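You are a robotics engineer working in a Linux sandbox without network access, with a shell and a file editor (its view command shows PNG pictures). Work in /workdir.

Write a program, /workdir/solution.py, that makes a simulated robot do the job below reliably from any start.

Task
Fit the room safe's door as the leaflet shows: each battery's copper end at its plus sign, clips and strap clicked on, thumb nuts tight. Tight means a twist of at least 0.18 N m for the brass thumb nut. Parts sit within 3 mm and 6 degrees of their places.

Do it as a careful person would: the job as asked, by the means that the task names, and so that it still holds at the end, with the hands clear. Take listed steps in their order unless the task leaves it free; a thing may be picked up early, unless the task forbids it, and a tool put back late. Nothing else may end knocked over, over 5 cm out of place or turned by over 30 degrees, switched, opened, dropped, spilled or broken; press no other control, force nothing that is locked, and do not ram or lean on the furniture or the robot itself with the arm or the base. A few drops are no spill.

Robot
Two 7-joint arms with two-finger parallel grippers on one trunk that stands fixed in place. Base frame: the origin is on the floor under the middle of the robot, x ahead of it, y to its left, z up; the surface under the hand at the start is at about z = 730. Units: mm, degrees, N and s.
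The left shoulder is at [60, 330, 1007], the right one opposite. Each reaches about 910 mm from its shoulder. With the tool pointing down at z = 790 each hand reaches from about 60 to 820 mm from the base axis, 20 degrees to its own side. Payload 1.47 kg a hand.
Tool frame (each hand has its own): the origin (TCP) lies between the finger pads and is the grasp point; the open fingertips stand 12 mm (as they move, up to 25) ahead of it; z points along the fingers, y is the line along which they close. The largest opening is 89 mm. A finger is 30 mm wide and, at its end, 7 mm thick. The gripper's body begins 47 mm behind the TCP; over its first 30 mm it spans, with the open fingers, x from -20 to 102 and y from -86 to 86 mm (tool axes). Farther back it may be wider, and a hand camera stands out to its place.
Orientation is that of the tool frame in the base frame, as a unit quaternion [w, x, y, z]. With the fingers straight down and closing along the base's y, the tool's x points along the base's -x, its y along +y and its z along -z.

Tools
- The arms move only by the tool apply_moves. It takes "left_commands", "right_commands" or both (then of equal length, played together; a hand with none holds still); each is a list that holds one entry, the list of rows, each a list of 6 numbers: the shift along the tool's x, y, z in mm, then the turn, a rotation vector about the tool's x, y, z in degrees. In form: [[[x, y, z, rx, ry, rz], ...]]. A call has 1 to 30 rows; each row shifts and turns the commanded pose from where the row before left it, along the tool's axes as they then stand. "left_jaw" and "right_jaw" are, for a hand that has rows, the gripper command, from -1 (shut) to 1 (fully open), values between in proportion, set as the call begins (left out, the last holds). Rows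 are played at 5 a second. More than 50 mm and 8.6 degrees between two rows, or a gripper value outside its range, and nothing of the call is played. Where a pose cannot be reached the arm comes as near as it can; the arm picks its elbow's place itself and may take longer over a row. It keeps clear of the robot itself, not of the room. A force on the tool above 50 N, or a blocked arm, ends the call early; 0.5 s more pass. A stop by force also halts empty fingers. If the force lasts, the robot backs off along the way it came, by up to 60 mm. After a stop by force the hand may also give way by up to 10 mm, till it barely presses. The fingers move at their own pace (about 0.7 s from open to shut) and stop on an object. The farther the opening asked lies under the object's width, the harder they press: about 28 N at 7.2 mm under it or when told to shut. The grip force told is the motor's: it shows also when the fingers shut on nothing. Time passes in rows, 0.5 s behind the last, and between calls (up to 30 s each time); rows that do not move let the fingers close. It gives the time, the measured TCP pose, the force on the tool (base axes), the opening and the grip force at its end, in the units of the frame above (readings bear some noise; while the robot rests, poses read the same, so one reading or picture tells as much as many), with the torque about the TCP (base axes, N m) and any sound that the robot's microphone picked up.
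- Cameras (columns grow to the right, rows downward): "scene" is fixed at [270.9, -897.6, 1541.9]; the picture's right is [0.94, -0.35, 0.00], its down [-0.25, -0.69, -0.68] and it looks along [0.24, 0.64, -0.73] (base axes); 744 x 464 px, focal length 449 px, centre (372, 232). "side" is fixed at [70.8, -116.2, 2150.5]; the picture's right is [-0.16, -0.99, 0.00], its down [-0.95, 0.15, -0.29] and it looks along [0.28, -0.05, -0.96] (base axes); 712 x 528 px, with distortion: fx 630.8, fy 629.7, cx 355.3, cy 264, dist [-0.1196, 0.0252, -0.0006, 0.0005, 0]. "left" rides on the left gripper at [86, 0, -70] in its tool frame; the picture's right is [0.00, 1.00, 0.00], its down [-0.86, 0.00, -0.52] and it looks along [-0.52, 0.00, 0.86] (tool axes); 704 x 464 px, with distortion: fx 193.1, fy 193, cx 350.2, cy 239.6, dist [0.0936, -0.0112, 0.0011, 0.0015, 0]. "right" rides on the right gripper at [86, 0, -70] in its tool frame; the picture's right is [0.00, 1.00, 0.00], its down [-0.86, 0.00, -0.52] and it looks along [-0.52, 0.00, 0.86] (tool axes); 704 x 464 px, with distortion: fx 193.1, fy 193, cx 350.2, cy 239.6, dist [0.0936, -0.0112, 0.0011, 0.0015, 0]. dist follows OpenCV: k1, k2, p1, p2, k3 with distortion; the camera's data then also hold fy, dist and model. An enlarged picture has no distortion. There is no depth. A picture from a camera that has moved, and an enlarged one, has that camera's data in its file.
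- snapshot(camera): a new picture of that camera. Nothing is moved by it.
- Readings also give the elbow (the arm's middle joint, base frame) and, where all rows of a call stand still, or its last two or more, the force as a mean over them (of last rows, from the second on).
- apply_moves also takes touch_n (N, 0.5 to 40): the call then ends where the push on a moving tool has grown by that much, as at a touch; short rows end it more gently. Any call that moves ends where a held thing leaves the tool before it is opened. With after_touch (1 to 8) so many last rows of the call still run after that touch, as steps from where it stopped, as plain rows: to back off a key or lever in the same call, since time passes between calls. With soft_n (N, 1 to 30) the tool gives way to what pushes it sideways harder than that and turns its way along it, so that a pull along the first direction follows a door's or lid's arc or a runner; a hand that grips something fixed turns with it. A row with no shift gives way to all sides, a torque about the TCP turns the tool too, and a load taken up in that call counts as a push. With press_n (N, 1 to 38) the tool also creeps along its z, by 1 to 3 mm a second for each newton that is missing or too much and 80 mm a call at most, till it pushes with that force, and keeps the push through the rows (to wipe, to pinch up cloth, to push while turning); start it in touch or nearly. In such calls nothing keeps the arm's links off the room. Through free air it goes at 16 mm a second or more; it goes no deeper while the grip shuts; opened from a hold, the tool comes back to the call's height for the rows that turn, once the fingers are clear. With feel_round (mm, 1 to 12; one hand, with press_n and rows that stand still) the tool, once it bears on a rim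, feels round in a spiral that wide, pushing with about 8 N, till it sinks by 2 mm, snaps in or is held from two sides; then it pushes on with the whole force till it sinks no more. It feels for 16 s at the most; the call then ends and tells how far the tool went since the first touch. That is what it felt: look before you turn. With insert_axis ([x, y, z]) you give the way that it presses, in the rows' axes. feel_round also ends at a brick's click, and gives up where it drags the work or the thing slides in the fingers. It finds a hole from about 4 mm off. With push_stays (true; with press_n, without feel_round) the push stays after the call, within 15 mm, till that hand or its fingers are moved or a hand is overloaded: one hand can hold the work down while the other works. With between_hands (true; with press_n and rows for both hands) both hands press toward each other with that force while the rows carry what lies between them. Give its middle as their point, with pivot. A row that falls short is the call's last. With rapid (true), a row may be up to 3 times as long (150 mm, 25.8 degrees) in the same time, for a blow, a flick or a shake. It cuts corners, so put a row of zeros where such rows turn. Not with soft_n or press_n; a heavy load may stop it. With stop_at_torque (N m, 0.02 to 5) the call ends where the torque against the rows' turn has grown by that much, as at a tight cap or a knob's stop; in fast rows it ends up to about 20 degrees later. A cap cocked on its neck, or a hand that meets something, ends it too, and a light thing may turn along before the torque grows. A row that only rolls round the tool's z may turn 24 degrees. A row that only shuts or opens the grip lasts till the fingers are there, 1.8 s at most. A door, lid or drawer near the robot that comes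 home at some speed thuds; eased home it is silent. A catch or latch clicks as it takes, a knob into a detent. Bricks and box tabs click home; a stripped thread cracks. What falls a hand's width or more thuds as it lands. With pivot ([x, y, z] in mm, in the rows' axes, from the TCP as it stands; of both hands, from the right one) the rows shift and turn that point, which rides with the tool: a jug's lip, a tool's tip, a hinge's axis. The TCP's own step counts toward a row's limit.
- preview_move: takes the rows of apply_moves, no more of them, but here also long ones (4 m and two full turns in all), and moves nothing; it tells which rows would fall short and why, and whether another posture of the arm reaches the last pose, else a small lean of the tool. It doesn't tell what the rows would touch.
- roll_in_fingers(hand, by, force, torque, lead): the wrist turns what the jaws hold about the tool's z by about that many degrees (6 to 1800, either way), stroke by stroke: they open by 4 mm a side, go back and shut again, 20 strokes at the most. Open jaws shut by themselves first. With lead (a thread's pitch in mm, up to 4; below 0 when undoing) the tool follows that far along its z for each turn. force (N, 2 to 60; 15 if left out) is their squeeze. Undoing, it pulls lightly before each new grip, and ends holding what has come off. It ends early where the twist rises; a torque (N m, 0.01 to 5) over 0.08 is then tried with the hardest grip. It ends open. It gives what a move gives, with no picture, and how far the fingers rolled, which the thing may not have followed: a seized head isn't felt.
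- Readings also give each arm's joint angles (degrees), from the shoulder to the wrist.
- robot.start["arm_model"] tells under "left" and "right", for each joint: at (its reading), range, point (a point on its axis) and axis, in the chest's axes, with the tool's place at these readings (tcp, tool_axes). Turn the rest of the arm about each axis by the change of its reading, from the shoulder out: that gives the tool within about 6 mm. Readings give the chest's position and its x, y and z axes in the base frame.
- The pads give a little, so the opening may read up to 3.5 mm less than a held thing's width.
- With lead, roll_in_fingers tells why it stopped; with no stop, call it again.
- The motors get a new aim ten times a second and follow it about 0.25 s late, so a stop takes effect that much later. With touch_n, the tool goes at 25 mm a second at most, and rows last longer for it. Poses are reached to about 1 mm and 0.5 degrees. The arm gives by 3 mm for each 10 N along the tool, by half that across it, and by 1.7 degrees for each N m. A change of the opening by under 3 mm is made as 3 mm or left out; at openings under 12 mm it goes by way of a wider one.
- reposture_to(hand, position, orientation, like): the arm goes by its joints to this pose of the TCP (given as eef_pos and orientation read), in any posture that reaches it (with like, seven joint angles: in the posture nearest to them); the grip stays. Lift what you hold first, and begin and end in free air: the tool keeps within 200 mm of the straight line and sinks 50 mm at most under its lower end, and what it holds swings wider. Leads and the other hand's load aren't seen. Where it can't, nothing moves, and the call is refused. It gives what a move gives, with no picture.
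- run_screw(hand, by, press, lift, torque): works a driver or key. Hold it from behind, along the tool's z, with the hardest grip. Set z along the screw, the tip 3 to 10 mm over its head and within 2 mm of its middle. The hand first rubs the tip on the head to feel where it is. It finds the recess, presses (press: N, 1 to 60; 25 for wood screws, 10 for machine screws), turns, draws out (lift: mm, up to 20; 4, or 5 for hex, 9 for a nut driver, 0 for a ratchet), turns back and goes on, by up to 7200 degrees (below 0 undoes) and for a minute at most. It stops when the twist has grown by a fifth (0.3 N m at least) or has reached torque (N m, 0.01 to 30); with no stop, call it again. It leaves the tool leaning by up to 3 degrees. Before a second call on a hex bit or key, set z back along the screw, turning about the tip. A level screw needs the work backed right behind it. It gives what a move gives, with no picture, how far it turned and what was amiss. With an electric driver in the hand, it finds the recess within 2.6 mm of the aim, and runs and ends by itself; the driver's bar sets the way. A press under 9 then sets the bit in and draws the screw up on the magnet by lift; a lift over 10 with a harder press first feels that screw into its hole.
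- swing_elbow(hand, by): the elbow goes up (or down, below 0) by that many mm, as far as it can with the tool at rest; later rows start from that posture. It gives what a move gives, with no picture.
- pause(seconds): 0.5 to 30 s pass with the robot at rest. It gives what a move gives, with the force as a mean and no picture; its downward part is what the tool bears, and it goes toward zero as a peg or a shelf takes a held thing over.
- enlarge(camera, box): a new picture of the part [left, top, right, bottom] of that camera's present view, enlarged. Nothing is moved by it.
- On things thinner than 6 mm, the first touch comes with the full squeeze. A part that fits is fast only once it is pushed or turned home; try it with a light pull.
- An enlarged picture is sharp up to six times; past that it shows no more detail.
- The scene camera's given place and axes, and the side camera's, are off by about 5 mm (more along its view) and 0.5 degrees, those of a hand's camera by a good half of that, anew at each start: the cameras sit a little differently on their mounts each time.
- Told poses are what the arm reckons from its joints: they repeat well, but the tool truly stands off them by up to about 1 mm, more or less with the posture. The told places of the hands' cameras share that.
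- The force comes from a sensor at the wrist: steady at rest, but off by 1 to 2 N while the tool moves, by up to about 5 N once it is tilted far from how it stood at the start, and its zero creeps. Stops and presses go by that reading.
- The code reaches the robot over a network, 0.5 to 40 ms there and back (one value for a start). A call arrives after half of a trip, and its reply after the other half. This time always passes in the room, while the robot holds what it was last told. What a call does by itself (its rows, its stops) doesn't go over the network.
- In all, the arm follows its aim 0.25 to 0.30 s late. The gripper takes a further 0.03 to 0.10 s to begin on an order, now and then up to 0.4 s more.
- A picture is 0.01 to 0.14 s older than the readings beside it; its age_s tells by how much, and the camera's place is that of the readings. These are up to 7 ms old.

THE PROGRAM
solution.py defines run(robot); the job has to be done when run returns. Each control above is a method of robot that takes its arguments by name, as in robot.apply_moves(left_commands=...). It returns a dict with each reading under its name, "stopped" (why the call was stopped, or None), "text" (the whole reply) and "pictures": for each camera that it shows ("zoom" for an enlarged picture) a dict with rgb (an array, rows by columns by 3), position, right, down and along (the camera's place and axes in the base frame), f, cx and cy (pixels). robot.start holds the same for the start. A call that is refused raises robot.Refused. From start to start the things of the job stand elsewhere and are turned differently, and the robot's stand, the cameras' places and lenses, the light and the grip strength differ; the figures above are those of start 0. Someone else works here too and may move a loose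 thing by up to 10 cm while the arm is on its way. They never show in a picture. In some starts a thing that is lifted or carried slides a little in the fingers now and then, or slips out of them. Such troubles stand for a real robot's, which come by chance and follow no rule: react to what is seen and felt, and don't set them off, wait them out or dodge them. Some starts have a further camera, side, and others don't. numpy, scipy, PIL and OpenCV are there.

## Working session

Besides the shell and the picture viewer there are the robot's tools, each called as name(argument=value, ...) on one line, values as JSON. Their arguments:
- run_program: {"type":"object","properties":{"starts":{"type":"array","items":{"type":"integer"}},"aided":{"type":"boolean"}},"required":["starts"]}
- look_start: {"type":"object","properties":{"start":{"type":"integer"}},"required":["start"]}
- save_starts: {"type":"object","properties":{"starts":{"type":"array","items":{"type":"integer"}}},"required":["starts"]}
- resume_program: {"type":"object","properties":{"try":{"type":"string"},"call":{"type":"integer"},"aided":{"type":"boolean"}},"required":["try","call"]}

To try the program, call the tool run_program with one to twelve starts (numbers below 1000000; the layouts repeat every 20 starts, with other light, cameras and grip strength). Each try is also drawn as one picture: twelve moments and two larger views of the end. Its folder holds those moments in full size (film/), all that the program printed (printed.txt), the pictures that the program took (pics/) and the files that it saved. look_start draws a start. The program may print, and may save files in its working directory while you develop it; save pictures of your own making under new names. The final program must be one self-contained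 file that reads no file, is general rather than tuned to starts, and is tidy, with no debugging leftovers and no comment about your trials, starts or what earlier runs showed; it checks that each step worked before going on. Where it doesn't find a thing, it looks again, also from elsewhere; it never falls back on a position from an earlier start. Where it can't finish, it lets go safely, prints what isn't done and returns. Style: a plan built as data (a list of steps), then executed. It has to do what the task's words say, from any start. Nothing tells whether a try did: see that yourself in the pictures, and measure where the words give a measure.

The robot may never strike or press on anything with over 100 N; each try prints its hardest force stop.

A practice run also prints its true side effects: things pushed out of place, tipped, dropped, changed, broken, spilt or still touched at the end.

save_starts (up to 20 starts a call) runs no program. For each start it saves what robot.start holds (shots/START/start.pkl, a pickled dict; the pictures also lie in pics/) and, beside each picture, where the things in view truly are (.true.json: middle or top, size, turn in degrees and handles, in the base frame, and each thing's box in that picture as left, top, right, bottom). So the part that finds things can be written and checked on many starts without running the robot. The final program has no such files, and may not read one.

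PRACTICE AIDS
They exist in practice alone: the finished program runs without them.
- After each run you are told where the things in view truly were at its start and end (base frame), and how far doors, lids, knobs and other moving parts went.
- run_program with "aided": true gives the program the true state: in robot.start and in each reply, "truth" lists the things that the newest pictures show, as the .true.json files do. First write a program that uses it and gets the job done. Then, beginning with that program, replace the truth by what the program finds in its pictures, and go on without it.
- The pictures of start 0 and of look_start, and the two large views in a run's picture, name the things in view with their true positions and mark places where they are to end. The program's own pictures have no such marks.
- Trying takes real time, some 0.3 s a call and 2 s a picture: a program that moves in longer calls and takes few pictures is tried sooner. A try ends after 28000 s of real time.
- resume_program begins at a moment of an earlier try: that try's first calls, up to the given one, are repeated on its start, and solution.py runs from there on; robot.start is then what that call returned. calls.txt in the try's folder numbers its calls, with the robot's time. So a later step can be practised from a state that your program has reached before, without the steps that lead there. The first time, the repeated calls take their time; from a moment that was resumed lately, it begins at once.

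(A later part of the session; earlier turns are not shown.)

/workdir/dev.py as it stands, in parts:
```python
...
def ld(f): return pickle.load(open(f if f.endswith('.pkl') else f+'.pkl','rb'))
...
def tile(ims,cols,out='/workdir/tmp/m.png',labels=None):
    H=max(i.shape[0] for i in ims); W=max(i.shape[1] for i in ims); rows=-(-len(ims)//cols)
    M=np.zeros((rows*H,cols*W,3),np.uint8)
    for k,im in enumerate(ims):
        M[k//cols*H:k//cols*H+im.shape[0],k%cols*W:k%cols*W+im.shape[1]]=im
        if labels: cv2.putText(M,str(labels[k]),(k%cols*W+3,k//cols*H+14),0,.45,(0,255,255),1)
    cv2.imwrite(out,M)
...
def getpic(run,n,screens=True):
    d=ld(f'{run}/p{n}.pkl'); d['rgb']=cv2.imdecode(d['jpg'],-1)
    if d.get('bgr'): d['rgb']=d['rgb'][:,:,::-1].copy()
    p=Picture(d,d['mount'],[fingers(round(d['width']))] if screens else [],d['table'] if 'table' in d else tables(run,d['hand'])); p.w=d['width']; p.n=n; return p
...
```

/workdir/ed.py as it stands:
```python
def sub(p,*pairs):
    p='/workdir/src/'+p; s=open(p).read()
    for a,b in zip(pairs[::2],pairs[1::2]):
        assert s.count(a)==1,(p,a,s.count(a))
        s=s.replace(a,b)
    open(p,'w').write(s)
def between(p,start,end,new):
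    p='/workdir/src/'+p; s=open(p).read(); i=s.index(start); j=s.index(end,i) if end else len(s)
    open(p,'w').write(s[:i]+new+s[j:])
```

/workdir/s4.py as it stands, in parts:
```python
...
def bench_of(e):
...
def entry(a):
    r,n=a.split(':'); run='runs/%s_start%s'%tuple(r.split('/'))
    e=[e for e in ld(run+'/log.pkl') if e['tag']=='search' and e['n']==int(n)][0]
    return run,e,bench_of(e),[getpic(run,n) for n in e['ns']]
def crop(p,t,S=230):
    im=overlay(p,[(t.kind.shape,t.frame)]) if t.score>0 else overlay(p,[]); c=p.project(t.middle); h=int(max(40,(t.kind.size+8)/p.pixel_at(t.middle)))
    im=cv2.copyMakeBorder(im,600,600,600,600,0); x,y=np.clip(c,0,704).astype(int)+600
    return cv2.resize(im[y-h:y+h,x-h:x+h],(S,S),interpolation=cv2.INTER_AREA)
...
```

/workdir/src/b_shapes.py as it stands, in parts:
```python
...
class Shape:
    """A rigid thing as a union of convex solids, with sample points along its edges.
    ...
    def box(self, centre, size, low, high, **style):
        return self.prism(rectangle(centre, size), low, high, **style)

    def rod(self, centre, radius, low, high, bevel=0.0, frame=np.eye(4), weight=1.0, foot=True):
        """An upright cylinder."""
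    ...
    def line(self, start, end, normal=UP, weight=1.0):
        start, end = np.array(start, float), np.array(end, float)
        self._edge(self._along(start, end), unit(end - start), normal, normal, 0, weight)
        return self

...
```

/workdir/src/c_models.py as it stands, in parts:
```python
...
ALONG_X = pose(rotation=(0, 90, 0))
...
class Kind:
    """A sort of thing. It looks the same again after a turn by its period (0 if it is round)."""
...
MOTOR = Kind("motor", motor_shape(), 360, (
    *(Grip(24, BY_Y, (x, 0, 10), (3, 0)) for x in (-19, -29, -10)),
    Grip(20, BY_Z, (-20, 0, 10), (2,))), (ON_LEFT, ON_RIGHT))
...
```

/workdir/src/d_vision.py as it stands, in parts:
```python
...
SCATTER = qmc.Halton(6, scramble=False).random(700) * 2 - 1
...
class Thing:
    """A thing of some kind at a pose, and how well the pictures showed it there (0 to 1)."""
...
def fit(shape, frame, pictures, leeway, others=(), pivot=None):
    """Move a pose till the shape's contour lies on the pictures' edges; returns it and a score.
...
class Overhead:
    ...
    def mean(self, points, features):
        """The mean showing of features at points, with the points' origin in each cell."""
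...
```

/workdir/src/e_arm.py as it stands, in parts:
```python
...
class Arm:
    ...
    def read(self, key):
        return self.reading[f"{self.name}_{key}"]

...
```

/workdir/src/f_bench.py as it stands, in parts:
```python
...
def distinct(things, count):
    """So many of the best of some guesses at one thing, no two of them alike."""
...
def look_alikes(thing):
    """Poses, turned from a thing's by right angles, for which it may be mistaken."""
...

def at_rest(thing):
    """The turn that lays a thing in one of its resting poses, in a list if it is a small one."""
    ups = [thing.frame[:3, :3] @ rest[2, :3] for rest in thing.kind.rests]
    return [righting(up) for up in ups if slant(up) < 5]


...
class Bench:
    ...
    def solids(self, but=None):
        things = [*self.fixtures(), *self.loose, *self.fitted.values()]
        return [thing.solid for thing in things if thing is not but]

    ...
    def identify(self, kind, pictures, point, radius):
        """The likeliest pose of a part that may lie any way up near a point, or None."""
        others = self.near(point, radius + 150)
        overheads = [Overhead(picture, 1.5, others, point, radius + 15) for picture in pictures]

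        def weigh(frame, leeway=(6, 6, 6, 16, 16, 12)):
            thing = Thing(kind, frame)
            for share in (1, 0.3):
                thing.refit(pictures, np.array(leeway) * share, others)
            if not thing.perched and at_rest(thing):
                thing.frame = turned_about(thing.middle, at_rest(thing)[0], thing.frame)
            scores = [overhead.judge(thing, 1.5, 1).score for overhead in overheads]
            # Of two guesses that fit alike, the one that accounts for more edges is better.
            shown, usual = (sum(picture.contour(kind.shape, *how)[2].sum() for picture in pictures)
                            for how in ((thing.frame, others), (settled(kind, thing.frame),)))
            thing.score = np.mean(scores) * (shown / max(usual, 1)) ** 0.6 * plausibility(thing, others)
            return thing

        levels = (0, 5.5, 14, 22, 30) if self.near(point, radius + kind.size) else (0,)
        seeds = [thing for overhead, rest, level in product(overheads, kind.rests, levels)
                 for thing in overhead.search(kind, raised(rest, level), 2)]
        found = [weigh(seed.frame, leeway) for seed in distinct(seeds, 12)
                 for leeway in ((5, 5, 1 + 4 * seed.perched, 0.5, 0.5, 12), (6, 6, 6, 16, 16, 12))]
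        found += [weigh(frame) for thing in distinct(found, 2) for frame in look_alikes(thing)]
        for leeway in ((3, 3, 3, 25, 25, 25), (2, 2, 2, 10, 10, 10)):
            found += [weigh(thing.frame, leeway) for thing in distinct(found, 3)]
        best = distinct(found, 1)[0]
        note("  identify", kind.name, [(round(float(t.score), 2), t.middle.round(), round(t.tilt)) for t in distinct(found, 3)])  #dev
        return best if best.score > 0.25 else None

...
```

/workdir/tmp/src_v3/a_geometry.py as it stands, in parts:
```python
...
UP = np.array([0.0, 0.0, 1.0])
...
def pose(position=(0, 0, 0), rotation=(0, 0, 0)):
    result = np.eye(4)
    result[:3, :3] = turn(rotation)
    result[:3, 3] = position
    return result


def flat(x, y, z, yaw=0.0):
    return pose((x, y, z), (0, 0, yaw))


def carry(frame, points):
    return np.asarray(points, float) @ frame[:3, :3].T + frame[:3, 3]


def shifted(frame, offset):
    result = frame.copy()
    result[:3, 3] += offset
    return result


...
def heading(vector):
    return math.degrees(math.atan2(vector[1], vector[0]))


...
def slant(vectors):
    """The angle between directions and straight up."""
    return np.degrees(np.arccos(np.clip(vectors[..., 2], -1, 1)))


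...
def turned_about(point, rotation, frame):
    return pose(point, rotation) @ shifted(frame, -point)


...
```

View /workdir/tmp/m.png

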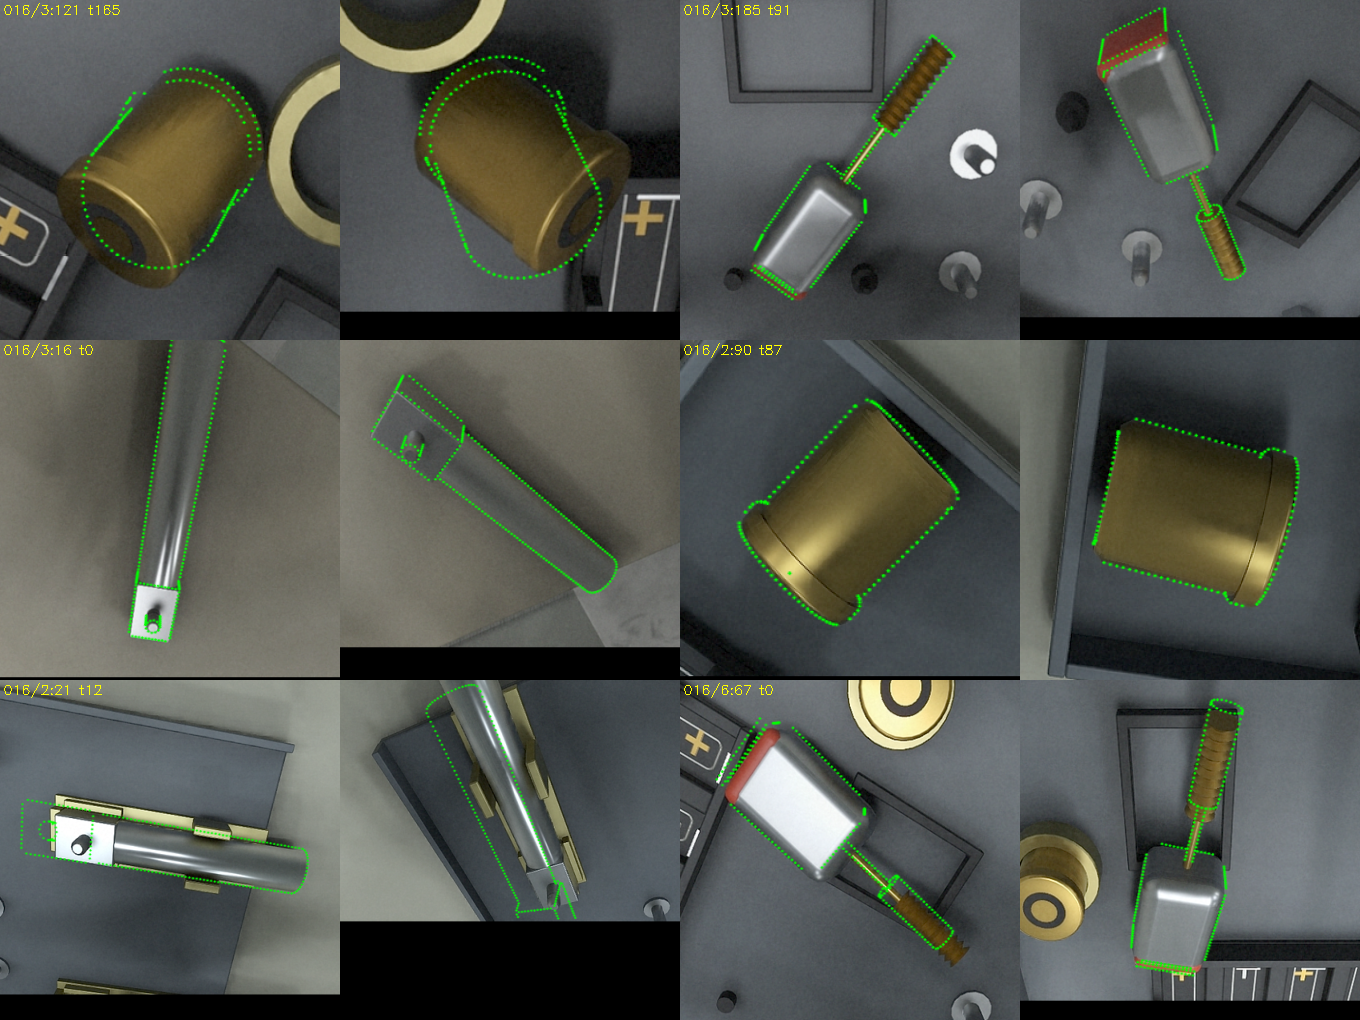

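```bash
cd /workdir && export OMP_NUM_THREADS=1; python - <<'E'
from ed import *
sub('f_bench.py','''def at_rest(thing):''','''def jolted(thing, jolts):
    """Poses round a thing's, none of whose points is much more than 10 mm off."""
    kind = thing.kind
    radii = np.linalg.norm(np.cross((kind.rough.hull - kind.middle)[:, None], np.eye(3)), axis=2).max(0)
    return [thing.frame @ shifted(turned_about(kind.middle, jolt[3:] * 600 / radii, np.eye(4)), jolt[:3] * 6)
            for jolt in jolts]


def at_rest(thing):''',
'''        found += [weigh(frame) for thing in distinct(found, 2) for frame in look_alikes(thing)]
        for leeway in ((3, 3, 3, 25, 25, 25), (2, 2, 2, 10, 10, 10)):
            found += [weigh(thing.frame, leeway) for thing in distinct(found, 3)]
''','''        for leaders, jolts in zip((2, 1, 0), np.split(SCATTER[1:25], 3)):
            found += [weigh(frame) for thing in distinct(found, leaders) for frame in look_alikes(thing)]
            found += [weigh(frame) for thing in distinct(found, 3) for frame in jolted(thing, jolts)]
            found += [weigh(thing.frame, (2, 2, 2, 10, 10, 10)) for thing in distinct(found, 3)]
''','thing.score = np.mean(scores) *','thing.score = np.mean(np.sqrt(scores)) ** 2 *')
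E
time python s4.py near | cut -c1-150
```

```text
016/3:16 15s  locking bar [(0.59, ([ 453., -740.,  747.]), 0), (0.54, ([ 447., -742.,  740.]), 90), (0.53, ([ 459., -738.,  740.]), 90)]
016/3:27 23s  locking bar [(0.61, ([ 370., -420.,  751.]), 10), (0.6, ([ 368., -419.,  739.]), 171), (0.58, ([ 375., -419.,  744.]), 97)]
016/3:58 19s  clip [(0.75, ([ 397., -516.,  740.]), 180), (0.72, ([ 397., -516.,  738.]), 0), (0.63, ([ 397., -516.,  739.]), 90)]
016/3:64 19s  clip [(0.72, ([ 397., -515.,  739.]), 180), (0.6, ([ 397., -515.,  739.]), 0), (0.54, ([ 397., -515.,  739.]), 90)]
016/3:71 19s  clip [(0.74, ([ 389., -529.,  740.]), 90), (0.63, ([ 390., -529.,  736.]), 90), (0.43, ([ 390., -539.,  736.]), 90)]
016/3:77 18s  clip [(0.75, ([ 389., -529.,  740.]), 90), (0.63, ([ 390., -529.,  736.]), 90), (0.42, ([ 390., -539.,  738.]), 90)]
016/3:84 17s  clip [(0.73, ([ 385., -565.,  740.]), 180), (0.72, ([ 385., -565.,  739.]), 0), (0.71, ([ 384., -565.,  736.]), 0)]
016/3:110 23s  yoke [(0.81, ([ 442., -351.,  761.]), 9), (0.69, ([ 444., -349.,  748.]), 170), (0.6, ([ 444., -349.,  750.]), 171)]
016/3:121 18s  key barrel [(0.78, ([ 500., -188.,  751.]), 50), (0.35, ([ 499., -187.,  752.]), 143), (0.34, ([ 501., -188.,  750.]), 138)]
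016/3:185 23s  motor [(0.49, ([ 445., -248.,  747.]), 88), (0.39, ([ 445., -247.,  751.]), 87), (0.38, ([ 445., -247.,  750.]), 85)]
016/3:211 54s  small gear [(0.64, ([ 440., -270.,  746.]), 6), (0.46, ([ 440., -271.,  748.]), 10), (0.31, ([ 440., -270.,  751.]), 3)]
016/3:279 67s  large gear [(0.4, ([ 385., -224.,  754.]), 21), (0.4, ([ 384., -222.,  745.]), 157), (0.37, ([ 385., -225.,  753.]), 25)]
016/3:336 29s  circuit board [(0.72, ([ 393., -192.,  763.]), 19), (0.58, ([ 393., -192.,  763.]), 19), (0.54, ([ 393., -192.,  761.]), 25)]
016/3:371 20s  battery [(0.79, ([492., -45., 736.]), 0), (0.5, ([507., -37., 735.]), 82), (0.45, ([505., -38., 739.]), 87)]
016/3:390 20s  battery [(0.79, ([ 439., -126.,  756.]), 61), (0.49, ([ 439., -126.,  757.]), 71), (0.43, ([ 439., -129.,  754.]), 68)]
016/3:401 20s  battery [(0.71, ([ 410., -154.,  753.]), 62), (0.68, ([ 410., -152.,  750.]), 48), (0.59, ([ 432., -153.,  755.]), 0)]
016/3:425 17s  thumb nut [(0.67, ([ 523., -374.,  744.]), 0), (0.57, ([ 523., -374.,  747.]), 180), (0.47, ([ 522., -373.,  746.]), 170)]
016/3:439 17s  thumb nut [(0.74, ([ 529., -447.,  739.]), 0), (0.55, ([ 530., -446.,  739.]), 180), (0.32, ([ 529., -447.,  742.]), 179)]
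016/6:29 20s  clip [(0.8, ([ 435., -303.,  756.]), 13), (0.62, ([ 435., -302.,  758.]), 31), (0.6, ([ 435., -304.,  757.]), 17)]
016/6:45 26s  yoke [(0.86, ([ 327., -368.,  739.]), 0), (0.6, ([ 332., -373.,  740.]), 0), (0.6, ([ 326., -368.,  739.]), 11)]
016/6:58 21s  key barrel [(0.75, ([ 465., -113.,  750.]), 3), (0.64, ([ 466., -111.,  750.]), 7), (0.6, ([ 463., -111.,  750.]), 8)]
016/6:67 22s  motor [(0.49, ([ 423., -121.,  745.]), 1), (0.45, ([ 423., -125.,  750.]), 4), (0.44, ([ 423., -125.,  748.]), 4)]
016/6:78 55s  small gear [(0.67, ([ 353., -125.,  745.]), 0), (0.34, ([ 355., -126.,  745.]), 12), (0.32, ([ 352., -124.,  745.]), 11)]
016/6:149 34s  circuit board [(0.61, ([324., -74., 745.]), 0), (0.52, ([326., -74., 743.]), 1), (0.51, ([324., -73., 749.]), 1)]
016/6:214 20s  battery [(0.88, ([397., -39., 751.]), 81), (0.76, ([399., -38., 755.]), 17), (0.56, ([398., -40., 753.]), 45)]
016/6:225 20s  battery [(0.81, ([539.,  -2., 738.]), 0), (0.31, ([539.,  -2., 741.]), 58), (0.27, ([539.,  -1., 737.]), 65)]
016/6:241 27s  strap [(0.91, ([392., -33., 750.]), 10), (0.87, ([392., -32., 749.]), 8), (0.84, ([392., -32., 751.]), 11)]
016/1:16 23s  locking bar [(0.57, ([ 416., -303.,  739.]), 90), (0.53, ([ 416., -303.,  738.]), 98), (0.52, ([ 416., -303.,  742.]), 65)]
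016/1:47 17s  clip [(0.67, ([ 290., -294.,  739.]), 180), (0.52, ([ 290., -294.,  739.]), 90), (0.52, ([ 289., -295.,  736.]), 0)]
016/1:73 17s  clip [(0.81, ([ 315., -169.,  744.]), 4), (0.74, ([ 317., -169.,  746.]), 27), (0.69, ([ 314., -168.,  745.]), 18)]
016/1:107 22s  yoke [(0.62, ([ 404., -295.,  745.]), 139), (0.54, ([ 411., -290.,  746.]), 139), (0.53, ([ 409., -292.,  746.]), 139)]
016/2:21 23s  locking bar [(0.37, ([ 502., -338.,  767.]), 21), (0.35, ([ 495., -344.,  763.]), 96), (0.34, ([ 493., -343.,  763.]), 74)]
016/2:53 17s  clip [(0.95, ([ 456., -391.,  739.]), 90), (0.55, ([ 462., -384.,  738.]), 81), (0.52, ([ 457., -391.,  743.]), 85)]
016/2:79 24s  yoke [(0.81, ([ 473., -317.,  761.]), 10), (0.68, ([ 477., -317.,  748.]), 170), (0.57, ([ 481., -317.,  762.]), 10)]
016/2:90 17s  key barrel [(0.6, ([ 560., -118.,  746.]), 86), (0.4, ([ 564., -119.,  746.]), 89), (0.37, ([ 559., -118.,  745.]), 77)]
017/1:91 13s  strap [(0.77, ([497., 104., 739.]), 168), (0.67, ([496., 106., 738.]), 175), (0.63, ([497., 104., 741.]), 158)]
017/5:50 32s  small gear [(0.69, ([736.,   2., 738.]), 0), (0.34, ([736.,   2., 731.]), 180), (0.15, ([737.,   9., 739.]), 180)]
real	7m41.295s
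user	14m50.457s
sys	0m0.297s
```

View /workdir/tmp/m.png

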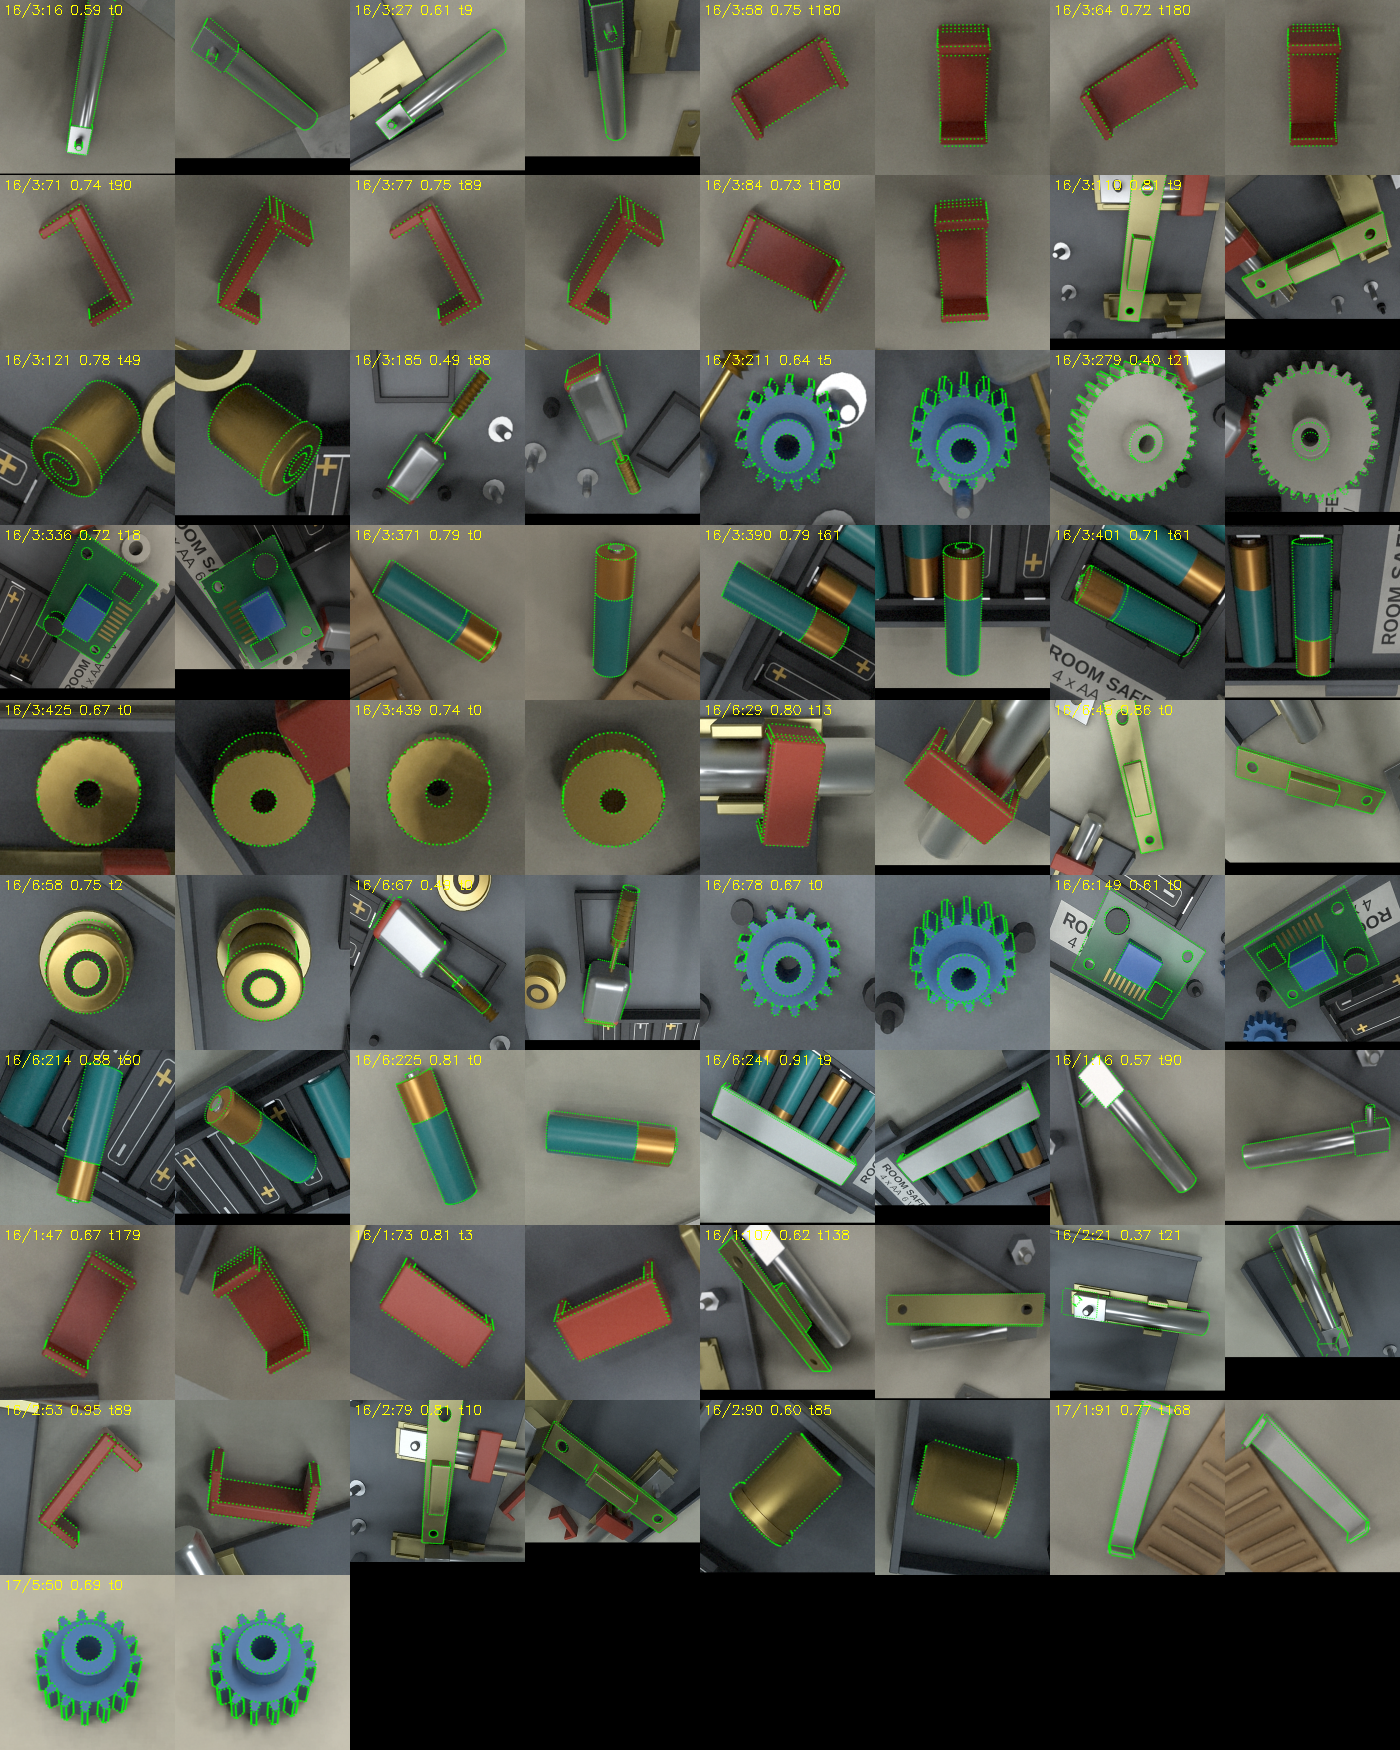

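```bash
cd /workdir && export OMP_NUM_THREADS=1; cat > t.py <<'E'
from s4 import *
def shp(x0,x1,w,h,b,cx0,cw,ch,cb,rs,wx0,wx1,rw):
    shaft = pose((0, 0, 10)) @ ALONG_X
    shape = Shape(1.2).box(((x0+x1)/2, 0), (x1-x0, w), 10-h/2, 10+h/2, bevel=b)
    shape.box(((cx0+x0)/2, 0), (x0-cx0, cw), 10-ch/2, 10+ch/2, bevel=cb)
    shape.rod((0, 0), rs, x1, wx0, frame=shaft, foot=False)
    shape.rod((0, 0), rw, wx0, wx1, frame=shaft, weight=0.5)
    return shape
p0=[-37,-4.2,24,20,3.5,-39.25,21.8,18,1,1.1,14.5,38.5,3.95]
cases=[]
for a,c in (('016/3:185',(445,-248,747)),('016/6:67',(424,-124,753))):
    run,e,B,P=entry(a); best=[]; S=shp(*p0); f0=ld('tmp/s4.pkl')[a]; f0=shifted(f0,np.array(c)-carry(f0,MOTOR.middle))
    for roll in range(-90,90,15):
      for pitch in (-12,0,12):
            f=f0@turned_about(MOTOR.middle,(roll,0,0),np.eye(4)); f=turned_about(np.array(c,float),np.cross(UP,f0[:3,0])*pitch,f)
            f,s=fit(S,f,P,(2,2,3,8,8,8),B.solids(),pose(c))
            best.append((s,f))
    best.sort(key=lambda x:-x[0]); s,f=best[0]; print(a,[(round(b[0],2),round(slant(b[1][:3,2]))) for b in best[:12]],carry(f,MOTOR.middle),slant(f[:3,2]))
    cases.append([P,f,(1,1,1,3,3,3),B.solids()])
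for r in ('017_start1','017_start2','017_start4','017_start8','017_start9','017_start14','017_start15'):
    L=ld(f'runs/{r}/log.pkl')
    for e in L:
        if e['kind']=='motor' and e['tag'] in('see','seated'):
            f=e['frame'].copy(); f=flat(*f[:2,3],730 if e['tag']=='see' else 735,heading(f[:3,0]))
            cases.append([[getpic('runs/'+r,e['n'])],f,(2,2,0.3,.1,.1,2),[t for t in bench_of(e).solids() if t[0] is not MOTOR.rough] if e['tag']=='seated' else ()])
def sc(p): 
    S=shp(*p); return np.array([fit(S,f,P,l,o,pose(carry(f,MOTOR.middle)))[1] for P,f,l,o in cases])
p=np.array(p0,float); cur=sc(p); print(cur)
W=np.array([3,3]+[1]*(len(cases)-2))
for st in (0.8,0.4,0.2):
  for i in range(len(p)):
    for d in (st,-st):
        while True:
            q=p.copy(); q[i]+=d
            if q[8]<0 or q[9]<0.3: break
            s=sc(q)
            if s@W>cur@W+0.02: p,cur=q,s
            else: break
  print(p,cur,flush=True)
ims=[]
K=Kind('b',shp(*p))
for P,f,l,o in cases[:6]:
    t=Thing(K,fit(K.shape,f,P,l,o,pose(carry(f,MOTOR.middle)))[0],1); ims+= [crop(q,t,440) for q in P]
tile(ims,3)
E
time python t.py
```

```text
016/3:185 [(0.45, 88), (0.44, 89), (0.38, 87), (0.36, 75), (0.34, 101), (0.34, 164), (0.33, 74), (0.33, 162), (0.32, 7), (0.32, 3), (0.32, 101), (0.3, 77)] [ 444.8  -247.4   747.67] 88.18693028831497
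016/6:67 [(0.57, 12), (0.49, 8), (0.48, 75), (0.48, 16), (0.45, 76), (0.45, 87), (0.45, 69), (0.45, 12), (0.44, 18), (0.42, 32), (0.42, 71), (0.42, 79)] [ 424.14 -123.84  754.02] 11.541666190152858
[0.46 0.51 0.4  0.62 0.48 0.68 0.63 0.57 0.56 0.64 0.55 0.7  0.6  0.48 0.58 0.68]
[-37.    -4.2   23.2   20.     3.5  -39.25  21.    18.     1.     1.1   14.5   38.5    3.95] [0.46 0.53 0.5  0.56 0.61 0.79 0.66 0.64 0.51 0.62 0.68 0.65 0.67 0.56 0.6  0.71]
[-37.    -4.2   23.6   19.6    3.5  -39.25  21.    18.     1.4    1.1   14.5   38.5    3.95] [0.49 0.53 0.53 0.65 0.56 0.86 0.61 0.65 0.57 0.74 0.68 0.76 0.66 0.54 0.65 0.79]
[-36.8   -4.2   23.6   19.6    3.7  -39.25  21.    18.     1.4    0.9   14.5   38.5    3.95] [0.55 0.57 0.55 0.67 0.57 0.81 0.68 0.68 0.6  0.74 0.68 0.69 0.63 0.62 0.64 0.73]
real	0m51.668s
user	0m51.228s
sys	0m0.166s
```

View /workdir/tmp/m.png

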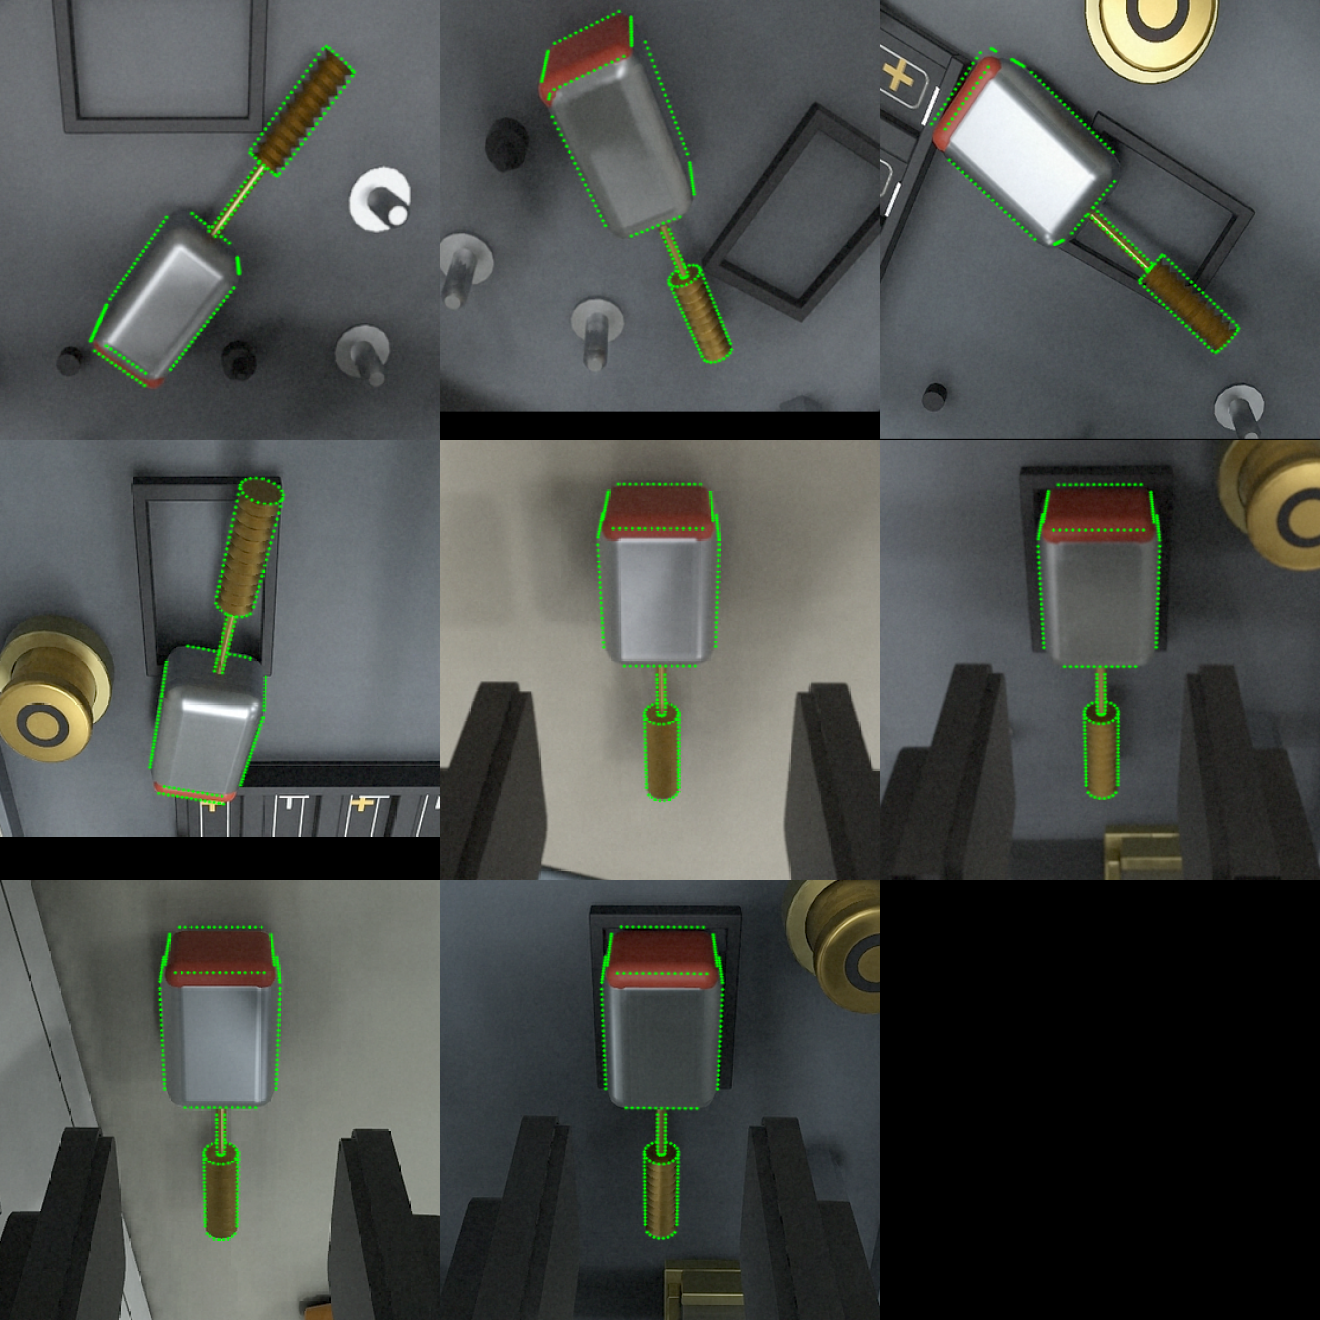

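```bash
cd /workdir && export OMP_NUM_THREADS=1; python - <<'E'
s=open('t.py').read()
s=s.replace("wx0,wx1,rw):","wx0,wx1,rw,xr,xs):").replace("    return shape\n","""    for side in (1,-1):
        shape.line((xr,-7,10+side*9.8),(xr,7,10+side*9.8),UP*side).line((xs,side*11.5,4),(xs,side*11.5,16),np.array([0,side,0]))
    return shape
""").replace("p0=[-37,-4.2,24,20,3.5,-39.25,21.8,18,1,1.1,14.5,38.5,3.95]","p0=[-36.8,-4.2,23.6,19.6,3.7,-39.25,21.4,18,1.4,0.95,14.5,38.5,3.95,-35,-35.5]")
open('t.py','w').write(s)
E
time python t.py
```

```text
016/3:185 [(0.52, 90), (0.48, 87), (0.42, 88), (0.39, 99), (0.37, 73), (0.36, 75), (0.35, 5), (0.34, 164), (0.34, 101), (0.33, 7), (0.33, 162), (0.32, 6)] [ 444.78 -247.32  747.78] 89.66786741999907
016/6:67 [(0.54, 77), (0.54, 11), (0.5, 7), (0.47, 89), (0.45, 75), (0.44, 4), (0.44, 15), (0.44, 15), (0.43, 90), (0.42, 17), (0.42, 76), (0.41, 28)] [ 423.78 -123.77  753.46] 77.40154276133877
[0.52 0.54 0.52 0.7  0.62 0.79 0.67 0.69 0.64 0.76 0.64 0.72 0.67 0.62 0.64 0.75]
[-36.8   -4.2   23.6   19.6    3.7  -39.25  21.4   18.     1.4    0.95  14.5   38.5    3.95 -35.   -34.7 ] [0.54 0.52 0.52 0.7  0.62 0.79 0.67 0.69 0.64 0.76 0.64 0.72 0.67 0.62 0.64 0.75]
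[-36.8   -4.2   23.6   19.6    3.7  -39.25  21.    18.     1.4    0.95  14.5   38.5    3.95 -35.   -34.7 ] [0.55 0.52 0.55 0.67 0.6  0.82 0.66 0.7  0.64 0.76 0.68 0.72 0.67 0.62 0.66 0.76]
[-36.8   -4.    23.6   19.6    3.7  -39.25  21.    18.     1.4    0.95  14.5   38.5    3.95 -35.   -34.7 ] [0.55 0.51 0.55 0.68 0.6  0.83 0.68 0.7  0.65 0.76 0.68 0.73 0.69 0.63 0.66 0.77]
real	0m57.144s
user	0m56.637s
sys	0m0.122s
```

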